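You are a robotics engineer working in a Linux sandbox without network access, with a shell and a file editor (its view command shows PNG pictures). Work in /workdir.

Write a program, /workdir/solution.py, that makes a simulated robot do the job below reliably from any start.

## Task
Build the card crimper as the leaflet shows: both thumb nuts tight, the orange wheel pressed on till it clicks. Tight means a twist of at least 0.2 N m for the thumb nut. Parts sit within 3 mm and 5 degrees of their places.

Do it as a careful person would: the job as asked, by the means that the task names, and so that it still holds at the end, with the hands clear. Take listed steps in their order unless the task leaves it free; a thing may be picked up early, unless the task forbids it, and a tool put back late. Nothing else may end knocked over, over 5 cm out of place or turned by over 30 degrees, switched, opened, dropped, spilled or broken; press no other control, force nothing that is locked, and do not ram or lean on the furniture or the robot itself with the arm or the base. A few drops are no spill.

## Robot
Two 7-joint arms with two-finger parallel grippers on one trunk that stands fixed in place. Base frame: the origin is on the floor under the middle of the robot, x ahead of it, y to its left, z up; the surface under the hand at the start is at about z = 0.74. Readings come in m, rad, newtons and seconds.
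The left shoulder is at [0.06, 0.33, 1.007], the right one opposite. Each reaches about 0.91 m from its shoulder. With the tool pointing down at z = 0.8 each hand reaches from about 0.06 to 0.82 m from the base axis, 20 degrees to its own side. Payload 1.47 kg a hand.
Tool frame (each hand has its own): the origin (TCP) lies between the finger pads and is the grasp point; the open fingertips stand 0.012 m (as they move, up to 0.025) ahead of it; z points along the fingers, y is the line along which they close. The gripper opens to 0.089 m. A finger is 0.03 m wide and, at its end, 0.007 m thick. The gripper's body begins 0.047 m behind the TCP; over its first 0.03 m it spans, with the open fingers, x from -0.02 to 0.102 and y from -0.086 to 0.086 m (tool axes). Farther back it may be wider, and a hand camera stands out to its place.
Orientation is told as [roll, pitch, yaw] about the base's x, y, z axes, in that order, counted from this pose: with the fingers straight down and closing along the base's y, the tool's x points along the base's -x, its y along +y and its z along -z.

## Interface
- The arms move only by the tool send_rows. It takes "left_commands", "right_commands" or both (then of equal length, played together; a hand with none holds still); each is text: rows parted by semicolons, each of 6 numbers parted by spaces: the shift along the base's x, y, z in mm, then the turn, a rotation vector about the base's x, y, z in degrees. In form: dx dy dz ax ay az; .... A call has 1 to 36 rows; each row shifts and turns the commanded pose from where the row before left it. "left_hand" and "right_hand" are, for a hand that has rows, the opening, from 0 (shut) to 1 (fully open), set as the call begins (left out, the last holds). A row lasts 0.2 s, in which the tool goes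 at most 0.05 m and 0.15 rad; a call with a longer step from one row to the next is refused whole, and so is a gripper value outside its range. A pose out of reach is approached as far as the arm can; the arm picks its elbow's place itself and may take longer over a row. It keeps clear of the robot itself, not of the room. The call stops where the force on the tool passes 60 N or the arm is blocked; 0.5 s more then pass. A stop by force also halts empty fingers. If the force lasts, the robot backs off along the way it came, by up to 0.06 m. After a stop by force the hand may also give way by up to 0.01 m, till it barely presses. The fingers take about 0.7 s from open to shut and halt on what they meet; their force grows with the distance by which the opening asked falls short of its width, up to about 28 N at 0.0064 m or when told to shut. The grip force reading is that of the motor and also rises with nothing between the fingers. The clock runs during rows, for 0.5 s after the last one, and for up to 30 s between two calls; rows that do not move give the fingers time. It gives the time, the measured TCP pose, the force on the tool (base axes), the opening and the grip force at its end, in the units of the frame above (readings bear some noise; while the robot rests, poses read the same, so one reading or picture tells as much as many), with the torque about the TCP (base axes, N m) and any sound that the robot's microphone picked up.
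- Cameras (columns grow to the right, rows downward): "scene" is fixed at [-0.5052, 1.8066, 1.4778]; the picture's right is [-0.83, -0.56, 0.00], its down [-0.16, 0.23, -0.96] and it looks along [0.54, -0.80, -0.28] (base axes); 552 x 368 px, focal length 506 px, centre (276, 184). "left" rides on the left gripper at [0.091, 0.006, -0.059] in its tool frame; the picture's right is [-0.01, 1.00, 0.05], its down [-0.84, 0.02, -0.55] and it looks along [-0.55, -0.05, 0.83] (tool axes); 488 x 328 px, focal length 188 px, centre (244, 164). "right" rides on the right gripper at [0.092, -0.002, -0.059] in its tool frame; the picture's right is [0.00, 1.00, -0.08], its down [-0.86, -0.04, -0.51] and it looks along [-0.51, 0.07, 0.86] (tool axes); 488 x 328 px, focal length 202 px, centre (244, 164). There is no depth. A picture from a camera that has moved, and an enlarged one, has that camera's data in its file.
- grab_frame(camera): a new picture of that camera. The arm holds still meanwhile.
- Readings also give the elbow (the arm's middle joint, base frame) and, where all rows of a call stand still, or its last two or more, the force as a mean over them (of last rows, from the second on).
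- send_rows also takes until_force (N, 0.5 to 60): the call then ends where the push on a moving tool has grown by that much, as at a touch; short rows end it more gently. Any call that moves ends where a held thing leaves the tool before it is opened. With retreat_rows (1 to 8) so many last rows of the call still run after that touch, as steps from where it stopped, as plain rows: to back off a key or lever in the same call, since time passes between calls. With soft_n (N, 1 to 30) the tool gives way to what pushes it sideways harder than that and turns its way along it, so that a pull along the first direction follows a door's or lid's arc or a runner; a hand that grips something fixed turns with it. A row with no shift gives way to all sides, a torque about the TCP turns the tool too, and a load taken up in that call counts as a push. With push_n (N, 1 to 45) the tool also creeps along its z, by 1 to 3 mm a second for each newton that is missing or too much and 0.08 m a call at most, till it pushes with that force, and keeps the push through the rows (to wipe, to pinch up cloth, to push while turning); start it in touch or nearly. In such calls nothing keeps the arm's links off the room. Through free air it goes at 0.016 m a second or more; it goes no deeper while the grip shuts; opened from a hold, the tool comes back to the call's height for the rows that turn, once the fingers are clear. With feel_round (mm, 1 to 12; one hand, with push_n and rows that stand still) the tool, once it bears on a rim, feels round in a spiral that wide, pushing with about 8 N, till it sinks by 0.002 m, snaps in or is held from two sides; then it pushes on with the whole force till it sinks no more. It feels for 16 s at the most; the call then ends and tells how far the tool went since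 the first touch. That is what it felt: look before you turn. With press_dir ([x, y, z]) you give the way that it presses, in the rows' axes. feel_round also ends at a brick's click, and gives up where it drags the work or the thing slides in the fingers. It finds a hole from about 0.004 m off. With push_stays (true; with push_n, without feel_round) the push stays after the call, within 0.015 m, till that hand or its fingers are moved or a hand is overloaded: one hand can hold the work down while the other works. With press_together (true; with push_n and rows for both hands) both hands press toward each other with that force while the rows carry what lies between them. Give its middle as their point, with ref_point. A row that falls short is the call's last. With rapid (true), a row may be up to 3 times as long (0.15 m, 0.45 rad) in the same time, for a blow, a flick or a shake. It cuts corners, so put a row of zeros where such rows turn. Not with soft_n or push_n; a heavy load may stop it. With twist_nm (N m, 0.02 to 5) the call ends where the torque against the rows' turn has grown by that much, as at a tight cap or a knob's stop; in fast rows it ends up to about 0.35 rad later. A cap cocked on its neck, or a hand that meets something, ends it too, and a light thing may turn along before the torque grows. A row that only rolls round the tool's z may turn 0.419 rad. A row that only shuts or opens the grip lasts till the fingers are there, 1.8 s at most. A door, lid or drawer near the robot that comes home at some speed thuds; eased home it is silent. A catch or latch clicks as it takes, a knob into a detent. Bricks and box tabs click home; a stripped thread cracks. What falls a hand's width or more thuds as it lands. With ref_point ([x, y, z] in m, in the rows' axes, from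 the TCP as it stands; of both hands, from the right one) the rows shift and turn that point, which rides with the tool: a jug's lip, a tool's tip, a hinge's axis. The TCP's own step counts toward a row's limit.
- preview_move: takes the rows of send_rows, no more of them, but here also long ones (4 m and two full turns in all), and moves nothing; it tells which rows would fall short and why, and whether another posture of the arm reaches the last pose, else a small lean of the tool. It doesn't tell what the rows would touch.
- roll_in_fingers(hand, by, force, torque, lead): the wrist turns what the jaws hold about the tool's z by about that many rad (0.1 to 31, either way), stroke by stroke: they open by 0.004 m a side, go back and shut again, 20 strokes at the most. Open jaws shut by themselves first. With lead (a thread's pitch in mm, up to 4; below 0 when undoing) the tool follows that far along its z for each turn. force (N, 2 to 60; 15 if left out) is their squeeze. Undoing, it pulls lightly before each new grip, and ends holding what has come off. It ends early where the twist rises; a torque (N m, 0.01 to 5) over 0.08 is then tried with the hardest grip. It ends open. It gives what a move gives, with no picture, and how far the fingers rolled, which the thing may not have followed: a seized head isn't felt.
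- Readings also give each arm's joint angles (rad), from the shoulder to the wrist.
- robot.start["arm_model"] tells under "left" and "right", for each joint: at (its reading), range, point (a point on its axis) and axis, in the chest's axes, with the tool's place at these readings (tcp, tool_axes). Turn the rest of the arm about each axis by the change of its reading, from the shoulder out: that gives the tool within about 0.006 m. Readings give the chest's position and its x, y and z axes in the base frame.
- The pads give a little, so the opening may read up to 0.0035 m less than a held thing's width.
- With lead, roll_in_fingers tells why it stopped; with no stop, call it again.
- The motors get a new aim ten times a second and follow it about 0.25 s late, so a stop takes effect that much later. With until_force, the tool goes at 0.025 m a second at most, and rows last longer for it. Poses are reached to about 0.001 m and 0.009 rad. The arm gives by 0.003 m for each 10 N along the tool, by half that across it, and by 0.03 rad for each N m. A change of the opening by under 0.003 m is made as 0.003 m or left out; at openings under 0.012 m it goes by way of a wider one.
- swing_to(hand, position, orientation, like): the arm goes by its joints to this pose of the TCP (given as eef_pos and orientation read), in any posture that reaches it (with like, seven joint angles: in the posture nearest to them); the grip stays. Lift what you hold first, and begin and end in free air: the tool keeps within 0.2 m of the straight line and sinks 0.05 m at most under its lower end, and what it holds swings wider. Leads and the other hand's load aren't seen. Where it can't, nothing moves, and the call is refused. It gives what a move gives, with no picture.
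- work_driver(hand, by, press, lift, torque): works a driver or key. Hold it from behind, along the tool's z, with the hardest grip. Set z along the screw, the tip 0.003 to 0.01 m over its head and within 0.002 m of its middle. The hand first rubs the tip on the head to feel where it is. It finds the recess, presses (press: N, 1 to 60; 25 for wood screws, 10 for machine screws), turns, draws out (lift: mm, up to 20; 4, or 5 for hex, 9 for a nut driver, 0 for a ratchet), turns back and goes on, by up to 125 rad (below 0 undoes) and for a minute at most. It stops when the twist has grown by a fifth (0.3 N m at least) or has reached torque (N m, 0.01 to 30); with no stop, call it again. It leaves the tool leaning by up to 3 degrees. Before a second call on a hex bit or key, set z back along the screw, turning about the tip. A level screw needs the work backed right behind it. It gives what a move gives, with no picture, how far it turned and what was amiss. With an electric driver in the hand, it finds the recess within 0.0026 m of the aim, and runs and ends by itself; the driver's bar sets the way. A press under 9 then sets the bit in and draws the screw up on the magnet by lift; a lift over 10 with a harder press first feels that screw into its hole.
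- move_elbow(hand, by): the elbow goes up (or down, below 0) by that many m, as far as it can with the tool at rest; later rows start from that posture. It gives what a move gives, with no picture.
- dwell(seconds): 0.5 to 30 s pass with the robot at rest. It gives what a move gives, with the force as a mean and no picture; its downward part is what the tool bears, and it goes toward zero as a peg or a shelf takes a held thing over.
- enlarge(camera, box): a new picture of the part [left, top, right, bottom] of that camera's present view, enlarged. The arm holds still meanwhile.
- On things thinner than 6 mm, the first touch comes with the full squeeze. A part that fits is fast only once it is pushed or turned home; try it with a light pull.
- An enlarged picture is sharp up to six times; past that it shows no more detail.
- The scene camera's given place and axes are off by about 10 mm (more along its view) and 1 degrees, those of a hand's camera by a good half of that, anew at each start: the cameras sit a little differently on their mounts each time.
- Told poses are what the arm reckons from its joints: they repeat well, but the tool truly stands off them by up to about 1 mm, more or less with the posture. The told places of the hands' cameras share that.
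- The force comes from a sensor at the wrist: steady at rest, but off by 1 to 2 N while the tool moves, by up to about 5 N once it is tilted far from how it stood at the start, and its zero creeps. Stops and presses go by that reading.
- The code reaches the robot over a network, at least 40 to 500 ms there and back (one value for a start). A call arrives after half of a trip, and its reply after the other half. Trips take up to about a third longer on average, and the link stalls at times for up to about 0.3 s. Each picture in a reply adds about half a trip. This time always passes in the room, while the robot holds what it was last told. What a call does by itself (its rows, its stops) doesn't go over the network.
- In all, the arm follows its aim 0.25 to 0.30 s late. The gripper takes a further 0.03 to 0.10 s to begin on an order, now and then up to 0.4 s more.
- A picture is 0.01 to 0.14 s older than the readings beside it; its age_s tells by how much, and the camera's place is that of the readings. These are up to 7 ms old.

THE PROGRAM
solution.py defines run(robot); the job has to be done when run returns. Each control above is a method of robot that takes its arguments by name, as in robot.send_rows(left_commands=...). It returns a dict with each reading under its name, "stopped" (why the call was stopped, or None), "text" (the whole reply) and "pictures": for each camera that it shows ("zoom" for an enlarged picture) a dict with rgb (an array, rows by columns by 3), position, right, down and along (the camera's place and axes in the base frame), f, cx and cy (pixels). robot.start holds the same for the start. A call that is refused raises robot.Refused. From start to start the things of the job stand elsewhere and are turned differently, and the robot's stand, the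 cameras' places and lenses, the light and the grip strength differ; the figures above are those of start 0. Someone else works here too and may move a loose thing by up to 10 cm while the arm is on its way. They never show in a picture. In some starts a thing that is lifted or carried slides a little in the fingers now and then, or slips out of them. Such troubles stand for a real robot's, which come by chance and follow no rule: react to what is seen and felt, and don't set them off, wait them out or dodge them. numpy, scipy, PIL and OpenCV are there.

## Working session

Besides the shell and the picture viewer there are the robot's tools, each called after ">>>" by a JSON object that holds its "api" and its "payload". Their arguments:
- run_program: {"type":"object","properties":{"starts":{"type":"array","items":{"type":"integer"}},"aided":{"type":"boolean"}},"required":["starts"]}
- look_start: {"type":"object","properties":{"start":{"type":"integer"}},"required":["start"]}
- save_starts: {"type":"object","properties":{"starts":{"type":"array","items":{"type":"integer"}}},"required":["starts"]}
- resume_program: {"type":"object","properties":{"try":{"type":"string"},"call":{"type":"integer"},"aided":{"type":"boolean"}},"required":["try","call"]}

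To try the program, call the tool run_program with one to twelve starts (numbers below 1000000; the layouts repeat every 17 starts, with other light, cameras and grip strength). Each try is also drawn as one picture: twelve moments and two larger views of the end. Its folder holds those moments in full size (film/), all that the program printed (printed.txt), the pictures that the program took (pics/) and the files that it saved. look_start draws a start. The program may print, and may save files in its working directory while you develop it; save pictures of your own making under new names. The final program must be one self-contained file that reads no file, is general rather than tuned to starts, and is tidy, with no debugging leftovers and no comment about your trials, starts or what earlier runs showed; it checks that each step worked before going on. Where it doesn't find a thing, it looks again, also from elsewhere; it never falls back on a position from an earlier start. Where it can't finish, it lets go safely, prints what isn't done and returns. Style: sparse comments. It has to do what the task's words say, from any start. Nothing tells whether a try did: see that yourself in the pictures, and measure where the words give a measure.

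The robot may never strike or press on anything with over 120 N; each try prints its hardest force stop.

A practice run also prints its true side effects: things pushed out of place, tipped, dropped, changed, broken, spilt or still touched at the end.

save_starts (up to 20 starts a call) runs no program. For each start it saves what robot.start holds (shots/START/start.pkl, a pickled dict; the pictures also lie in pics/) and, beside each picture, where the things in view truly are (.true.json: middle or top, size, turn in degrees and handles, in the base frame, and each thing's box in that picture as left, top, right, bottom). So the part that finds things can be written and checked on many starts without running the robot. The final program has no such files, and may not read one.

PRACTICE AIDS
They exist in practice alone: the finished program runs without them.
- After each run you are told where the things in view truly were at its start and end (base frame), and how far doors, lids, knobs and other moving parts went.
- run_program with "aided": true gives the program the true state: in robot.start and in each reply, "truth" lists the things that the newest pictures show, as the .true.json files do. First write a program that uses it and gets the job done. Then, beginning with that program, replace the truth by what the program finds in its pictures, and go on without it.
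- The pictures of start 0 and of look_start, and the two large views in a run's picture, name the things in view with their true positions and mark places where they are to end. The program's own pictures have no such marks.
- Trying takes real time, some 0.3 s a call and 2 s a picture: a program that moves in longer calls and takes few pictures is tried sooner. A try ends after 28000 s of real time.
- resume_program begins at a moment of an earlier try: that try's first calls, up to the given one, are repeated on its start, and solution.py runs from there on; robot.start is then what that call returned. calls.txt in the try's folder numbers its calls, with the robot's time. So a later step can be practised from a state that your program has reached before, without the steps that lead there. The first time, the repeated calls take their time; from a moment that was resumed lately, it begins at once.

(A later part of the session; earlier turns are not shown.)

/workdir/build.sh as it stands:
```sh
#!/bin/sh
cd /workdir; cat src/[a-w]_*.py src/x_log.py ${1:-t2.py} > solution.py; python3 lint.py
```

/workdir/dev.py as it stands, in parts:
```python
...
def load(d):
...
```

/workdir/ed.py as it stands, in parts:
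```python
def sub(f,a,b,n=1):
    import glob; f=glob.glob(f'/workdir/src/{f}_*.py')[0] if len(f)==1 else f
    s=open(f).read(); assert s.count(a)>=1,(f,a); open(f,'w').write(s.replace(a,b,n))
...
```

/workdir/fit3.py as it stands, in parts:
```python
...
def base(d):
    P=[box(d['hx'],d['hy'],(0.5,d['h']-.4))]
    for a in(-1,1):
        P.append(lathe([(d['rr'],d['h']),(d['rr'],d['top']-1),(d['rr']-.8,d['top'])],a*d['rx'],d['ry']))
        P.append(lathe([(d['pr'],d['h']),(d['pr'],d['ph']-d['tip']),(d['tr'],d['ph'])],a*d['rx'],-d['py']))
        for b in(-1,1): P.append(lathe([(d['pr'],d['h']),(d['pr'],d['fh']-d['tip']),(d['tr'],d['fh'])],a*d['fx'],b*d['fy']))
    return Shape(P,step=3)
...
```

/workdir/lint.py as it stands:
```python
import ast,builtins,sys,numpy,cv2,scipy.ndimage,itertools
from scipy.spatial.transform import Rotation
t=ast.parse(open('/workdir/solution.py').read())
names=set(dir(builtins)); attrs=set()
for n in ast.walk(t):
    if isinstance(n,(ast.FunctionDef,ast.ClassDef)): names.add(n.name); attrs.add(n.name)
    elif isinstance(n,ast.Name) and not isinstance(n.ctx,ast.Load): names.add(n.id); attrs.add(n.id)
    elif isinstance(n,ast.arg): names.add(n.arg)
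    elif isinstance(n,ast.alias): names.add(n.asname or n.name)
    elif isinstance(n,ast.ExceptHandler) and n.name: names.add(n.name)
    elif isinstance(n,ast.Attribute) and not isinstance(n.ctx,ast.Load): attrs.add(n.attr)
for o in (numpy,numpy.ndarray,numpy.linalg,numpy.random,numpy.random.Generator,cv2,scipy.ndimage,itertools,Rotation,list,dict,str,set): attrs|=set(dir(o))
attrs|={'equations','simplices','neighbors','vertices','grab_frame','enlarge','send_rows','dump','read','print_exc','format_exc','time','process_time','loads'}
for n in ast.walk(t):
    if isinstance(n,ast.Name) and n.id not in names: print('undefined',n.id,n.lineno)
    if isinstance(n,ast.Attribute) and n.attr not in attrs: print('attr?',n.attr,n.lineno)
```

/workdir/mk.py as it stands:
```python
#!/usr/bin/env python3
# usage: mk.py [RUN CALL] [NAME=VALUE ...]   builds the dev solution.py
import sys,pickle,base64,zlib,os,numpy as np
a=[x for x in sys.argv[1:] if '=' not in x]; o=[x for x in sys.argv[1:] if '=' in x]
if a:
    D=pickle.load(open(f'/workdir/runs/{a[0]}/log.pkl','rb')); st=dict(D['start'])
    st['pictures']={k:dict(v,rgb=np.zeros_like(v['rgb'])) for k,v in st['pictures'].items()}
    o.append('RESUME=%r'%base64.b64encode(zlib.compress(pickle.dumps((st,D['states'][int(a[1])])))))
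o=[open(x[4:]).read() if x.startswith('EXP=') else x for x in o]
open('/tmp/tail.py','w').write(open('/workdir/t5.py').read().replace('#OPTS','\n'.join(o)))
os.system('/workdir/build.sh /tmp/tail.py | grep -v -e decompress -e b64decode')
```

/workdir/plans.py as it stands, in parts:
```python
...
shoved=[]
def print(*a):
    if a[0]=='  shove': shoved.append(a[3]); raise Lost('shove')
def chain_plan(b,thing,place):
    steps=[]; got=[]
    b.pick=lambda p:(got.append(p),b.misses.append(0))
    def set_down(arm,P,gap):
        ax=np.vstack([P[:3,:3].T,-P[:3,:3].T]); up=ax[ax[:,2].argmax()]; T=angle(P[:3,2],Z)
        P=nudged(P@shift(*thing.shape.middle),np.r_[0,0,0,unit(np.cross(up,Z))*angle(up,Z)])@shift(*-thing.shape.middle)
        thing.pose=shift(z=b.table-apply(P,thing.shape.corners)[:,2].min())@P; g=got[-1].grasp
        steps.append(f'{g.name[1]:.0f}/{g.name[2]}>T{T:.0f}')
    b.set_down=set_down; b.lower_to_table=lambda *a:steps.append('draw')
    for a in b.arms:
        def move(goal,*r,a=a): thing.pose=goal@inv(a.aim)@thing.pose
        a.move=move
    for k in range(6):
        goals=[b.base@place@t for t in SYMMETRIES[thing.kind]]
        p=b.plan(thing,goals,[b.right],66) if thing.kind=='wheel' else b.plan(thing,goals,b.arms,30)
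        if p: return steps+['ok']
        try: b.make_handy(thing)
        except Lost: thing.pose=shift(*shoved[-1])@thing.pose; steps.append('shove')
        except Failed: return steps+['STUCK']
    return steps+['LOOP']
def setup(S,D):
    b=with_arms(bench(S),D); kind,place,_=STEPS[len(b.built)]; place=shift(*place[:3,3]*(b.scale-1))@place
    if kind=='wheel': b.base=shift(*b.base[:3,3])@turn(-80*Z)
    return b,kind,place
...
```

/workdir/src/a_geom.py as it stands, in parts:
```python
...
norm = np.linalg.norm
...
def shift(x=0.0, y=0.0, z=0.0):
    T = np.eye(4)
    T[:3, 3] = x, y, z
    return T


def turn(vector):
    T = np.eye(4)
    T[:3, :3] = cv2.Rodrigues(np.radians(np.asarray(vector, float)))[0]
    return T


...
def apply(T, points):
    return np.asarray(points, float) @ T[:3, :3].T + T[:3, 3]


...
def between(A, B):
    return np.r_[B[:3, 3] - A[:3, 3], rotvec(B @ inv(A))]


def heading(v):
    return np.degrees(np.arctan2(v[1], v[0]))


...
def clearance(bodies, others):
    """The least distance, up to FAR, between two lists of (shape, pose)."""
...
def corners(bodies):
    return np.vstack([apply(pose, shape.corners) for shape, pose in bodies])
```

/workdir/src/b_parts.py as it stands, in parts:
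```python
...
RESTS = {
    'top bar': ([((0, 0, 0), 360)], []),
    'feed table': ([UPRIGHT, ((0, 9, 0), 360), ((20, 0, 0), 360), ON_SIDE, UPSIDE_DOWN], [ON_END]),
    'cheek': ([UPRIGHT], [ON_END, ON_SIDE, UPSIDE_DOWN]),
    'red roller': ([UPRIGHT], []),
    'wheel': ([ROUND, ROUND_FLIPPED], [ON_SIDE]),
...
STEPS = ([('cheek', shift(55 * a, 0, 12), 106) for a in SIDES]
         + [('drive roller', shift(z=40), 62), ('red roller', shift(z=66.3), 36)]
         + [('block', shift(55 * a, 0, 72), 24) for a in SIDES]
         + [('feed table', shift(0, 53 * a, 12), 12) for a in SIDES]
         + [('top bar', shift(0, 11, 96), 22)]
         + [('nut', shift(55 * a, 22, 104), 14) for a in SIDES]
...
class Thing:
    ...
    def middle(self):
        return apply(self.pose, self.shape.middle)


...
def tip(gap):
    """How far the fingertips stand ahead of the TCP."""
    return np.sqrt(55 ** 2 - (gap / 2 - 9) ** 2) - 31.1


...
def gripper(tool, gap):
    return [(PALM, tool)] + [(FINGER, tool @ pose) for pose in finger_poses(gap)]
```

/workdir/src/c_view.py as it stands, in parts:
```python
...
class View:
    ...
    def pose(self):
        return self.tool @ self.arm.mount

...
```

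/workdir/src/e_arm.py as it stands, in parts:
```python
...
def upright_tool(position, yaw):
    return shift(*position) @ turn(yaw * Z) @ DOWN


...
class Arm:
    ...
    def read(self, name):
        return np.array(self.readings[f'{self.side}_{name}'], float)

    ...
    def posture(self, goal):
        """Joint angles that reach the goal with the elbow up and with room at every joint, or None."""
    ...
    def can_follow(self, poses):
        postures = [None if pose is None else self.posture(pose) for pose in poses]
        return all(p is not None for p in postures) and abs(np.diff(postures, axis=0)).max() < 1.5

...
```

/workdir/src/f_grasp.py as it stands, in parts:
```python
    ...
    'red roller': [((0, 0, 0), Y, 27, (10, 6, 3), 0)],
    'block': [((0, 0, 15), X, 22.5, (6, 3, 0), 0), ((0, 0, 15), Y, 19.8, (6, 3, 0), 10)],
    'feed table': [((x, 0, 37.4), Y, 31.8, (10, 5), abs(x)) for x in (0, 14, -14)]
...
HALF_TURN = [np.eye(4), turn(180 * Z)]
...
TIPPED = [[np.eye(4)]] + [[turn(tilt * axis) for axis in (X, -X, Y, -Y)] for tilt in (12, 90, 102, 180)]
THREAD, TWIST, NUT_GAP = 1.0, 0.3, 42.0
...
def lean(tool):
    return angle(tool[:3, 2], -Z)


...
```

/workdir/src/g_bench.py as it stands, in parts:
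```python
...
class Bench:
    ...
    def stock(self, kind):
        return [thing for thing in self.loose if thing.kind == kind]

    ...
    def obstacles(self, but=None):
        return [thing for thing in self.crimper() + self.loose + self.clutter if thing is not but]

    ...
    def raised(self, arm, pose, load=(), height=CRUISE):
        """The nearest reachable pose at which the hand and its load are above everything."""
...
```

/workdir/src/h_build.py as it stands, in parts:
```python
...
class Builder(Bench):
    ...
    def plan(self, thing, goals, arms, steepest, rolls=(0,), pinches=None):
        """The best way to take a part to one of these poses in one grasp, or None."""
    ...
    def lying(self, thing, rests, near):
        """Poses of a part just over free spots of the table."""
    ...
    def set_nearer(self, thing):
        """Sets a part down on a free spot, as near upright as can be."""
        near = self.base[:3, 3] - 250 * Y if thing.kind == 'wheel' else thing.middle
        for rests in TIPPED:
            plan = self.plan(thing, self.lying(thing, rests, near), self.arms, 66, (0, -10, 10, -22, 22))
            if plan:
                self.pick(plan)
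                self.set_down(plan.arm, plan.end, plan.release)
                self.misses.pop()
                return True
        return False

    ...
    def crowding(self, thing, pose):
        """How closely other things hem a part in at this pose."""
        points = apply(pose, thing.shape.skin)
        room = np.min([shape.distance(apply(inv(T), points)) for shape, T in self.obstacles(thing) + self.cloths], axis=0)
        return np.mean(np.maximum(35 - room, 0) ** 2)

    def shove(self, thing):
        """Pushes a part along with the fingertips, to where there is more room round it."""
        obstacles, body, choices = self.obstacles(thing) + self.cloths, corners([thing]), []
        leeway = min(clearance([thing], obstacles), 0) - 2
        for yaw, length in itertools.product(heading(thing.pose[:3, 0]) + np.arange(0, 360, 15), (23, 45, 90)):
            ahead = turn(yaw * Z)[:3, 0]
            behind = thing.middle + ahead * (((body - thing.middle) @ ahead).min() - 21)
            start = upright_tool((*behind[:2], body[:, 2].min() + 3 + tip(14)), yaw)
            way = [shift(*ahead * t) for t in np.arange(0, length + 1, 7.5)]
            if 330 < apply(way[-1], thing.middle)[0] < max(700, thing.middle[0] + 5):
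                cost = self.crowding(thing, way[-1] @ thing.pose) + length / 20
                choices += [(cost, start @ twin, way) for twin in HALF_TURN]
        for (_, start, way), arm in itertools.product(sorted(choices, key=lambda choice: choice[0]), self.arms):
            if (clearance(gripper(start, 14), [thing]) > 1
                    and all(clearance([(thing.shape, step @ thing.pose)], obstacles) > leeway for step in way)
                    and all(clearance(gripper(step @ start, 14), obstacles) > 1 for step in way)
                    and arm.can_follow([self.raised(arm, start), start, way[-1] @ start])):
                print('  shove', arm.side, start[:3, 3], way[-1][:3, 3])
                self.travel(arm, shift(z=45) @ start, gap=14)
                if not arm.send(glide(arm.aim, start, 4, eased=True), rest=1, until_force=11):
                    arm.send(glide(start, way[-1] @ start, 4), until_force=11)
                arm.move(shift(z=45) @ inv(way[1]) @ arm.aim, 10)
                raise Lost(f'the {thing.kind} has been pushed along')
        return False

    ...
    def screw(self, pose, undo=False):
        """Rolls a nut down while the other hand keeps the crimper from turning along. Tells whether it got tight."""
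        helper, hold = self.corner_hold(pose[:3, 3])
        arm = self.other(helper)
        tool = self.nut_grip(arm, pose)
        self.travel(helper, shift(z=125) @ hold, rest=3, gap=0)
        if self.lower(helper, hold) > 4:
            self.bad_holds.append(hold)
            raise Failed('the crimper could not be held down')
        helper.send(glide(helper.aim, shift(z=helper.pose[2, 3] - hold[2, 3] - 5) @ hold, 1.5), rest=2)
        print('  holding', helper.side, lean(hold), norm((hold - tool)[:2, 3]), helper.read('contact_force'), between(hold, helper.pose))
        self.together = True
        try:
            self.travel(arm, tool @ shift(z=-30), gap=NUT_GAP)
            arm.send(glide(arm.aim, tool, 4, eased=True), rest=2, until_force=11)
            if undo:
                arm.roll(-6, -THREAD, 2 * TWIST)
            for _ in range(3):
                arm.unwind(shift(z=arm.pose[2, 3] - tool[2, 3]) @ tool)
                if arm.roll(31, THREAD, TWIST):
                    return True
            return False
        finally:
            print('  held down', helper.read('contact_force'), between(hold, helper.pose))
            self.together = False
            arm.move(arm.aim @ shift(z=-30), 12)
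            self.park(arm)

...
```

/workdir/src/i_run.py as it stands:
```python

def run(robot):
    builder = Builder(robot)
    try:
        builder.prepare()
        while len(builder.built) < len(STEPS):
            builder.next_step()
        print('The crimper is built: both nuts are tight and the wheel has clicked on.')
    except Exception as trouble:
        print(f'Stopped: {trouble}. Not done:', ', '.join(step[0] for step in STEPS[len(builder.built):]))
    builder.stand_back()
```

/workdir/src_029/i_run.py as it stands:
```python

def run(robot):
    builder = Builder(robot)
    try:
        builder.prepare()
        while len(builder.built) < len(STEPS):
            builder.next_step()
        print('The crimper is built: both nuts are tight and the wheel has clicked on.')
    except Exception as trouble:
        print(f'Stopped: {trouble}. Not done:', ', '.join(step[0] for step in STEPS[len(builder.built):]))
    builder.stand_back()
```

```bash
cd /workdir && export OMP_NUM_THREADS=1 OPENBLAS_NUM_THREADS=1 && cp -r src src_032 && cat ed.py && python - <<'E'
exec(open('/workdir/ed.py').read())
sub('f',"""((0, 0, 15), Y, 19.8, (6, 3, 0), 10)],""","""((0, 0, 15), Y, 19.8, (6, 3, 0), 10),
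              ((0, 0, 11.75), Z, 23.5, (6, 3), 20)],""")
sub('h',"(0, -10, 10, -22, 22))","(0, -8, 8, -14, 14, -22, 22))")
sub('h',"""        for yaw, length in itertools.product(heading(thing.pose[:3, 0]) + np.arange(0, 360, 15), (23, 45, 90)):
            ahead = turn(yaw * Z)[:3, 0]
            behind = thing.middle + ahead * (((body - thing.middle) @ ahead).min() - 21)
            start = upright_tool((*behind[:2], body[:, 2].min() + 3 + tip(14)), yaw)
            way = [shift(*ahead * t) for t in np.arange(0, length + 1, 7.5)]
            if 330 < apply(way[-1], thing.middle)[0] < max(700, thing.middle[0] + 5):
                cost = self.crowding(thing, way[-1] @ thing.pose) + length / 20
                choices += [(cost, start @ twin, way) for twin in HALF_TURN]
        for (_, start, way), arm in itertools.product(sorted(choices, key=lambda choice: choice[0]), self.arms):
            if (clearance(gripper(start, 14), [thing]) > 1
                    and all(clearance([(thing.shape, step @ thing.pose)], obstacles) > leeway for step in way)
                    and all(clearance(gripper(step @ start, 14), obstacles) > 1 for step in way)
                    and arm.can_follow([self.raised(arm, start), start, way[-1] @ start])):
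""","""        for yaw, length in itertools.product(heading(thing.pose[:3, 0]) + np.arange(0, 360, 15), (23, 45, 90)):
            ahead = turn(yaw * Z)[:3, 0]
            way = [shift(*ahead * t) for t in np.arange(0, length + 1, 7.5)]
            far = apply(way[-1], thing.middle)[0]
            if 330 < far < max(700, thing.middle[0] + 5) and all(
                    clearance([(thing.shape, step @ thing.pose)], obstacles) > leeway for step in way):
                cost = self.crowding(thing, way[-1] @ thing.pose) + length / 20 + 3 * max(far - 760, 0)
                for slant, twin in itertools.product(itertools.product((0, 15, -15), (0, -15, -30, -42), (0,)), HALF_TURN):
                    tool = turn(slant) @ upright_tool(tip(14) * Z, yaw) @ twin
                    x, y, _ = thing.middle + ahead * (((body - thing.middle) @ ahead).min() - 21 - norm(slant) / 4)
                    z = body[:, 2].min() + 3 - corners(gripper(tool, 14))[:, 2].min()
                    choices.append((cost + 10 * norm(slant), shift(x, y, z) @ tool, way))
        for (_, start, way), arm in itertools.product(sorted(choices, key=lambda choice: choice[0]), self.arms):
            if (arm.posture(start) is not None and clearance(gripper(start, 14), [thing]) > 1
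                    and all(clearance(gripper(step @ start, 14), obstacles) > 1 for step in way)
                    and arm.can_follow([self.raised(arm, start), start, way[-1] @ start])):
""")
sub('h',"print('  shove', arm.side, start[:3, 3], way[-1][:3, 3])","print('  shove', arm.side, start[:3, 3], way[-1][:3, 3], lean(start))")
E
cat > q6.py <<'E'
import sys; A=sys.argv[1:]; __name__='q'
exec(open('/workdir/plans.py').read()); P=builtins.print
D=pickle.load(open('/tmp/d250.pkl','rb')); S=D['state']
if not A:
    b,kind,place=setup(S,D); thing=b.stock(kind)[0]; thing.pose=pickle.load(open('/tmp/p250.pkl','rb')); t0=time.time(); P(chain_plan(b,thing,place),time.time()-t0)
    b,kind,place=setup(S,D); thing=b.stock(kind)[0]; thing.pose=pickle.load(open('/tmp/p250.pkl','rb')); t0=time.time()
    try: P(b.shove(thing))
    except Lost: P(shoved,time.time()-t0)
    b,kind,place=setup(S,D); thing=b.stock(kind)[0]; thing.pose=shift(811,-161,732.5)@turn(7*Z); t0=time.time()
    p=b.plan(thing,b.lying(thing,TIPPED[0],thing.middle),b.arms,66,(0,-8,8,-14,14,-22,22)); P(p.grasp.name,time.time()-t0)
else:
    rng=np.random.default_rng(int(A[1]))
    for kind in A[0].split(','):
      for vec,_ in sum(RESTS[kind],[]):
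        res=[]; t0=time.time()
        for trial in range(int(A[2])):
            b,_,_=setup(S,D); b.loose.remove(b.stock('block')[0]); place=[s for s in STEPS if s[0]==kind][-1][1]; place=shift(*place[:3,3]*(b.scale-1))@place
            if kind=='wheel': b.base=shift(*b.base[:3,3])@turn(-80*Z)
            thing=Thing(kind,b.shapes[kind],None,1)
            while True:
                Q=turn(rng.uniform(0,360)*Z)@turn(vec); thing.pose=shift(rng.uniform(800,900),rng.uniform(-220,-130),b.table-apply(Q,thing.shape.corners)[:,2].min())@Q
                if clearance([thing],b.obstacles())>1: break
            b.loose.append(thing); m=thing.middle[:2].round().astype(int); c=chain_plan(b,thing,place); res.append(str(m)+' '.join(c))
        P(kind,vec,' | '.join(res),f'({time.time()-t0:.0f}s)',flush=True)
E
python q6.py
```

```text
def sub(f,a,b,n=1):
    import glob; f=glob.glob(f'/workdir/src/{f}_*.py')[0] if len(f)==1 else f
    s=open(f).read(); assert s.count(a)>=1,(f,a); open(f,'w').write(s.replace(a,b,n))
def cut(f,a,b,new):
    import glob; f=glob.glob(f'/workdir/src/{f}_*.py')[0] if len(f)==1 else f
    s=open(f).read(); i=s.index(a); j=s.index(b,i+1) if b else len(s); open(f,'w').write(s[:i]+new+s[j:])
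['shove', '20/106>T90', '20/62>T0', 'ok'] 10.737262964248657
[array([-89.12,  12.57,   0.  ]), array([-89.12,  12.57,   0.  ])] 0.3008568286895752
((0, 0, 15), 22.5, 0, -14, 6) 0.6532905101776123
```

```bash
cd /workdir && export OMP_NUM_THREADS=1 OPENBLAS_NUM_THREADS=1 && (python q6.py block 1 6 > /tmp/a.txt & python q6.py nut,wheel 2 4 > /tmp/b.txt; wait; cat /tmp/a.txt /tmp/b.txt)
```

```text
block (0, 0, 0) [ 895 -207]20/36>T0 ok | [ 831 -182]22/-8>T0 ok | [ 841 -171]ok | [ 875 -172]20/36>T0 ok | [ 879 -193]22/36>T0 ok | [ 813 -184]ok (9s)
block (90, 0, 0) [ 837 -156]shove 22/98>T90 22/74>T12 ok | [ 870 -182]shove 22/74>T12 ok | [ 810 -152]shove 24/22>T90 22/62>T0 ok | [ 856 -190]24/22>T90 22/62>T0 ok | [ 869 -154]shove STUCK | [ 891 -165]shove STUCK (65s)
block (0, 90, 0) [ 822 -159]20/74>T12 ok | [ 895 -186]shove shove STUCK | [ 799 -151]shove 20/74>T12 ok | [ 881 -206]shove 20/74>T12 ok | [ 826 -179]20/106>T90 20/62>T0 ok | [ 851 -174]20/98>T90 20/62>T0 ok (49s)
block (180, 0, 0) [ 889 -161]shove STUCK | [ 877 -201]22/152>T90 22/74>T12 ok | [ 838 -191]20/152>T90 20/62>T0 ok | [ 818 -184]20/152>T90 20/62>T0 ok | [ 826 -182]20/152>T90 20/62>T0 ok | [ 863 -186]20/152>T90 20/62>T0 ok (30s)
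nut (0, 0, 0) [ 860 -154]28/16>T0 ok | [ 806 -195]ok | [ 856 -206]ok | [ 867 -182]ok (9s)
nut (180, 0, 0) [ 897 -159]STUCK | [ 819 -189]28/164>T102 28/62>T0 ok | [ 889 -150]STUCK | [ 892 -178]shove shove STUCK (74s)
nut (90, 0, 0) [ 803 -208]28/62>T0 ok | [ 896 -161]shove STUCK | [ 858 -188]28/62>T0 ok | [ 892 -157]STUCK (70s)
wheel (0, 0, 0) [ 850 -158]42/8>T0 ok | [ 852 -201]ok | [ 804 -157]ok | [ 897 -167]STUCK (22s)
wheel (180, 0, 0) [ 841 -202]42/152>T90 ok | [ 818 -166]42/152>T90 ok | [ 845 -176]42/152>T90 ok | [ 857 -164]shove STUCK (32s)
wheel (90, 0, 0) [ 896 -187]42/-90>T90 ok | [ 844 -212]ok | [ 831 -231]ok | [ 800 -221]ok (5s)
```

```bash
cd /workdir && export OMP_NUM_THREADS=1 OPENBLAS_NUM_THREADS=1 && python - <<'E'
exec(open('/workdir/ed.py').read())
sub('h',"""for slant, twin in itertools.product(itertools.product((0, 15, -15), (0, -15, -30, -42), (0,)), HALF_TURN):""","""for slant, twin in itertools.product(SLANTS, HALF_TURN):""")
sub('f',"THREAD, TWIST","SLANTS = [(aside, -ahead, 0) for aside in (0, 12, -12, 28, -28) for ahead in (0, 15, 30, 40, 50)]\nTHREAD, TWIST")
sub('plans.py',"steps.append('shove')","steps.append('shove'+str(shoved[-1][:2].round().astype(int)))")
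E
(python q6.py block 1 6 > /tmp/a.txt & python q6.py nut,wheel 2 4 > /tmp/b.txt; wait; cat /tmp/a.txt /tmp/b.txt | tr '|' '\n' | grep -E "shove|STUCK")
```

```text
block (90, 0, 0) [ 837 -156]shove[-86  26] 22/98>T90 22/74>T12 ok 
 [ 870 -182]shove[-77 -47] 22/62>T0 ok 
 [ 810 -152]shove[-44   7] 22/74>T12 ok 
 [ 869 -154]shove[-45  -6] 22/90>T90 22/74>T12 ok 
 [ 891 -165]shove[-14  18] shove[-22   3] STUCK (68s)
 [ 895 -186]shove[ 2 22] shove[-10  20] STUCK 
 [ 799 -151]shove[-36  27] 20/74>T12 ok 
 [ 881 -206]shove[-17 -88] 20/74>T12 ok 
block (180, 0, 0) [ 889 -161]shove[-15  17] STUCK 
nut (180, 0, 0) [ 897 -159]STUCK 
 [ 889 -150]STUCK 
 [ 892 -178]shove[-14  17] shove[-44  -7] 28/158>T102 28/62>T0 ok (66s)
 [ 896 -161]shove[-10  20] STUCK 
 [ 892 -157]STUCK (74s)
 [ 897 -167]STUCK (25s)
 [ 857 -164]shove[-87 -24] 42/152>T90 ok (22s)
```

```bash
cd /workdir && cat t5.py | head -50; ./mk.py 032_start250 260 UPTO=6; sed -n '274,279p' runs/032_start250/calls.txt | cut -c1-120
```

```text
def snap(b):
    return dict(base=b.base.copy(),origin=b.origin,table=b.table,scale=b.scale,mounts={a.side:a.mount for a in b.arms},hues={a.side:a.hues for a in b.arms},offsets={a.side:a.offset for a in b.arms},
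                built=list(b.built),clutter=[t.pose for t in b.clutter if t.kind=='leaflet'],cradles=[t.pose for t in b.clutter if t.kind=='cradles'],cloths=[t.shape.corners for t in b.cloths],loose=[(t.kind,t.pose.copy(),t.score) for t in b.loose],busy=b.busy and b.busy.side,aims={a.side:a.aim for a in b.arms})
RESUME=None
UPTO=12
RECHECK=False
VERBOSE=False
def experiment(b): pass
#OPTS
def restore(robot):
    import base64,zlib
    start,S=pickle.loads(zlib.decompress(base64.b64decode(RESUME))); now=robot.start; robot.start=start
    b=Builder(robot); b.left.readings.update(now)
    b.base,b.origin,b.table,b.scale,b.built=S['base'],S['origin'],S['table'],S['scale'],S['built']; b.shapes=kit_shapes(b.scale)
    b.loose=[Thing(k,b.shapes[k],p,s) for k,p,s in S['loose']]
    b.clutter=[Thing('leaflet',LEAFLET,p) for p in S.get('clutter',[])]+[Thing('cradles',b.shapes['cradles'],p) for p in S.get('cradles',[])]; b.cloths=[Thing('towel',Shape([p],step=6.),np.eye(4)) for p in S.get('cloths',[])]
    for a in b.arms:
        a.mount,a.hues,a.offset,a.aim=S['mounts'][a.side],S['hues'][a.side],S['offsets'][a.side],S['aims'][a.side]
        a.parked=a.side!=S['busy']
        if a.side==S['busy']: b.busy=a
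    return b
def run(robot):
    robot=Logged(robot)
    try:
        if RESUME: b=restore(robot)
        else:
            b=Builder(robot); b.prepare(); experiment(b)
        robot.verbose=VERBOSE
        while len(b.built)<UPTO:
            robot.state=robot.states[robot.n]=snap(b); t0=time.process_time(); robot.limit=robot.n+260
            b.next_step(); print('  cpu',time.process_time()-t0)
        robot.states[robot.n]=snap(b); print('END call',robot.n)
        if UPTO==12 and RECHECK:
            for k,place in b.built[9:11]:
                globals()['TWIST']=0.22; robot.limit+=40; print('RECHECK',b.screw(b.base@place))
        if UPTO==12: b.stand_back(); builtins.print('DONE',robot.n,robot.last['t'])
    except Exception as e: print(traceback.format_exc()[-700:]); builtins.print('FAILED at',len(b.built),repr(e)[:100]); robot.limit+=40; b.stand_back()
    finally: robot.save()
274 657.2 s send_rows
275 658.9 s send_rows
276 661.0 s send_rows
277 663.6 s swing_to
278 666.6 s send_rows
279 667.1 s enlarge
```

```bash
cd /workdir && python - <<'E'
exec(open('/workdir/ed.py').read())
sub('t5.py',"        a.parked=a.side!=S['busy']\n","        a.parked=a.side!=S['busy']\n        if norm(between(a.aim,a.pose))>5: a.aim=a.pose\n")
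E
./mk.py 032_start250 260 UPTO=6
```

```text
(no output)
```

>>> {"api": "resume_program", "payload": {"try": "032_start250", "call": 276}}

```text
start 250: the program ran to its end; ended at 948 s after 117 calls; force stops 0; side effects: none; picture: runs/033_start250/film.png
truly, at the start (base frame, m): crimper base middle [0.528, 0.053, 0.789], turned -123.0 degrees; slotted cheek middle [0.681, 0.378, 0.781], turned 156.0 degrees; bearing block middle [0.811, -0.161, 0.743], turned -173.0 degrees; feed table middle [0.682, 0.231, 0.76], turned 53.0 degrees; slotted cheek middle [0.684, 0.304, 0.781], turned -53.0 degrees; bearing block middle [0.501, -0.219, 0.751], turned -151.0 degrees; feed table middle [0.594, 0.367, 0.76], turned -103.0 degrees; long drive roller middle [0.694, -0.193, 0.759], turned 8.0 degrees; red roller middle [0.63, -0.194, 0.759], turned -172.0 degrees; top bar middle [0.5, 0.328, 0.756], turned -110.0 degrees; thumb nut middle [0.624, -0.095, 0.748], turned 6.0 degrees; thumb nut middle [0.502, -0.086, 0.739], turned 93.0 degrees; hand wheel middle [0.537, -0.325, 0.747], turned -61.0 degrees; peg board middle [0.606, 0.31, 0.741], turned -91.0 degrees; roller board middle [0.611, -0.197, 0.746], turned -82.0 degrees
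truly, at the end (base frame, m): crimper base middle [0.387, 0.053, 0.789], turned -120.0 degrees; slotted cheek middle [0.415, 0.1, 0.784], turned 60.0 degrees; bearing block middle [0.36, 0.006, 0.813], turned -120.0 degrees; feed table middle [0.682, 0.231, 0.76], turned 53.0 degrees; slotted cheek middle [0.36, 0.006, 0.784], turned -120.0 degrees; bearing block middle [0.415, 0.1, 0.813], turned -120.0 degrees; feed table middle [0.594, 0.367, 0.76], turned -103.0 degrees; long drive roller middle [0.384, 0.047, 0.77], turned 150.0 degrees; red roller middle [0.388, 0.053, 0.796], turned 150.0 degrees; top bar middle [0.5, 0.328, 0.756], turned -110.0 degrees; thumb nut middle [0.624, -0.095, 0.748], turned 6.0 degrees; thumb nut middle [0.502, -0.086, 0.739], turned 93.0 degrees; hand wheel middle [0.537, -0.325, 0.747], turned -61.0 degrees; roller board middle [0.611, -0.197, 0.746], turned -82.0 degrees; green tea towel middle [0.602, -0.452, 0.751], its own corners [[0.492, -0.501, 0.742], [0.563, -0.413, 0.732], [0.675, -0.423, 0.732], [0.668, -0.581, 0.732]], 31% lying open; peg board middle [0.606, 0.31, 0.741], turned -91.0 degrees
```

```bash
cd /workdir && cut -c1-140 runs/033_start250/log.txt
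```

```text
STEP block 0 call 0
   spot block 0 0.47 [ 835 -157  749] T90 h5.2;
   spot block 1 0.47 [ 835 -157  749] T90 h5.2;
   spot block 2 0.48 [ 835 -157  749] T90 h5.2;
  plan block right ((0, 0, 11.75), 23.5, 82, 22, 6) cost 94.54 lean 23.34 8.0 gaps 20.0 20.0
  pick 0.27 [-0.21 -2.52  0.   -0.    0.   -3.37]
  pick 0.25 [ 0.6  -1.3   0.   -0.    0.   -4.46]
Trouble: the block is not where it was.
   spot wheel 0
   spot block 0 0.78 [ 837 -157  744] T90 h1.0;
STEP block 1 call 24
   spot block 0 0.63 [ 838 -158  743] T90 h-0.3;
  shove right [ 867.46 -175.58  766.04] [-85.92  26.8    0.  ] 32.31
Trouble: the block has been pushed along.
   spot wheel 0
   spot block 0 0.78 [ 765 -140  744] T90 h0.9;
STEP block 2 call 48
   spot block 0 0.64 [ 765 -140  744] T90 h0.4;
  plan block right ((0, 0, 11.75), 23.5, 90, 8, 3) cost 56.0 lean 8.0 0.0 gaps 6.0 20.0
  pick 0.61 [ 1.04  0.73  0.    0.    0.   -1.74]
  held 0.89 [-0.11 -0.68  1.34 -1.41  0.02  0.22]
   [66] stopped in row 14 (right hand): TOUCH
  lowered -1.68
STEP block 3 call 68
   spot block 0 0.65 [ 402 -167  744] T90 h0.4;
  plan block right ((0, 0, 15), 19.8, 62, 0, 3) cost 105.8 lean 28.0 62.0 gaps 20.0 20.0
  pick 0.73 [-0.68  1.11  0.   -0.    0.   -0.25]
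  split 18.45
  split 20.99
  held 0.86 [-3.6   0.04  3.35 -0.37 -0.81  0.4 ]
  lowered -3.5
STEP block 4 call 91
   spot block 0 0.56 [600  53 743] T0 h-0.9;
   spot block 1 0.56 [600  53 743] T0 h-0.9;
   spot block 2 0.56 [600  53 743] T0 h-0.9;
  plan block left ((0, 0, 15), 22.5, 0, 0, 6) cost 0.0 lean 0.0 0.0 gaps 20.0 20.0
  pick 0.69 [-0.38  0.09  0.   -0.    0.    1.91]
  held 0.93 [-1.77  0.15  1.54  0.2   0.28  0.14]
  base 0.73 [-0.36 -1.36 -0.01]
  lowered -2.18
  base 0.74 [-0.02 -0.18  0.06]
  located 0.78 [ 0.43 -0.36 -0.98] 0.37
  cpu 32.62
END call 117
```

```bash
cd /workdir && ./final.py && wc solution.py && sed -n '/def shove/,/def put_aside/p' solution.py && df -h /workdir | tail -1 && free -g | head -2
```

```text
unused local lift self
unused local lower self
unused local sight_load self
1858 lines; longest 126
 1857 11476 92778 solution.py
    def shove(self, thing):
        """Pushes a part along with the fingertips, to where there is more room round it."""
        obstacles, body, choices = self.obstacles(thing) + self.cloths, corners([thing]), []
        leeway = min(clearance([thing], obstacles), 0) - 2
        for yaw, length in itertools.product(heading(thing.pose[:3, 0]) + np.arange(0, 360, 15), (23, 45, 90)):
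            ahead = turn(yaw * Z)[:3, 0]
            way = [shift(*ahead * t) for t in np.arange(0, length + 1, 7.5)]
            far = apply(way[-1], thing.middle)[0]
            if 330 < far < max(700, thing.middle[0] + 5) and all(
                    clearance([(thing.shape, step @ thing.pose)], obstacles) > leeway for step in way):
                cost = self.crowding(thing, way[-1] @ thing.pose) + length / 20 + 3 * max(far - 760, 0)
                for slant, twin in itertools.product(SLANTS, HALF_TURN):
                    tool = turn(slant) @ upright_tool(tip(14) * Z, yaw) @ twin
                    x, y, _ = thing.middle + ahead * (((body - thing.middle) @ ahead).min() - 21 - norm(slant) / 4)
                    z = body[:, 2].min() + 3 - corners(gripper(tool, 14))[:, 2].min()
                    choices.append((cost + 10 * norm(slant), shift(x, y, z) @ tool, way))
        for (_, start, way), arm in itertools.product(sorted(choices, key=lambda choice: choice[0]), self.arms):
            if (arm.posture(start) is not None and clearance(gripper(start, 14), [thing]) > 1
                    and all(clearance(gripper(step @ start, 14), obstacles) > 1 for step in way)
                    and arm.can_follow([self.raised(arm, start), start, way[-1] @ start])):
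                self.travel(arm, shift(z=45) @ start, gap=14)
                if not arm.send(glide(arm.aim, start, 4, eased=True), rest=1, until_force=11):
                    arm.send(glide(start, way[-1] @ start, 4), until_force=11)
                arm.move(shift(z=45) @ inv(way[1]) @ arm.aim, 10)
                raise Lost(f'the {thing.kind} has been pushed along')
        return False

    def put_aside(self, arm):
/dev/vda        252G  9.0G   73G  12% /
               total        used        free      shared  buff/cache   available
Mem:               3           0           3           0           0           3
```

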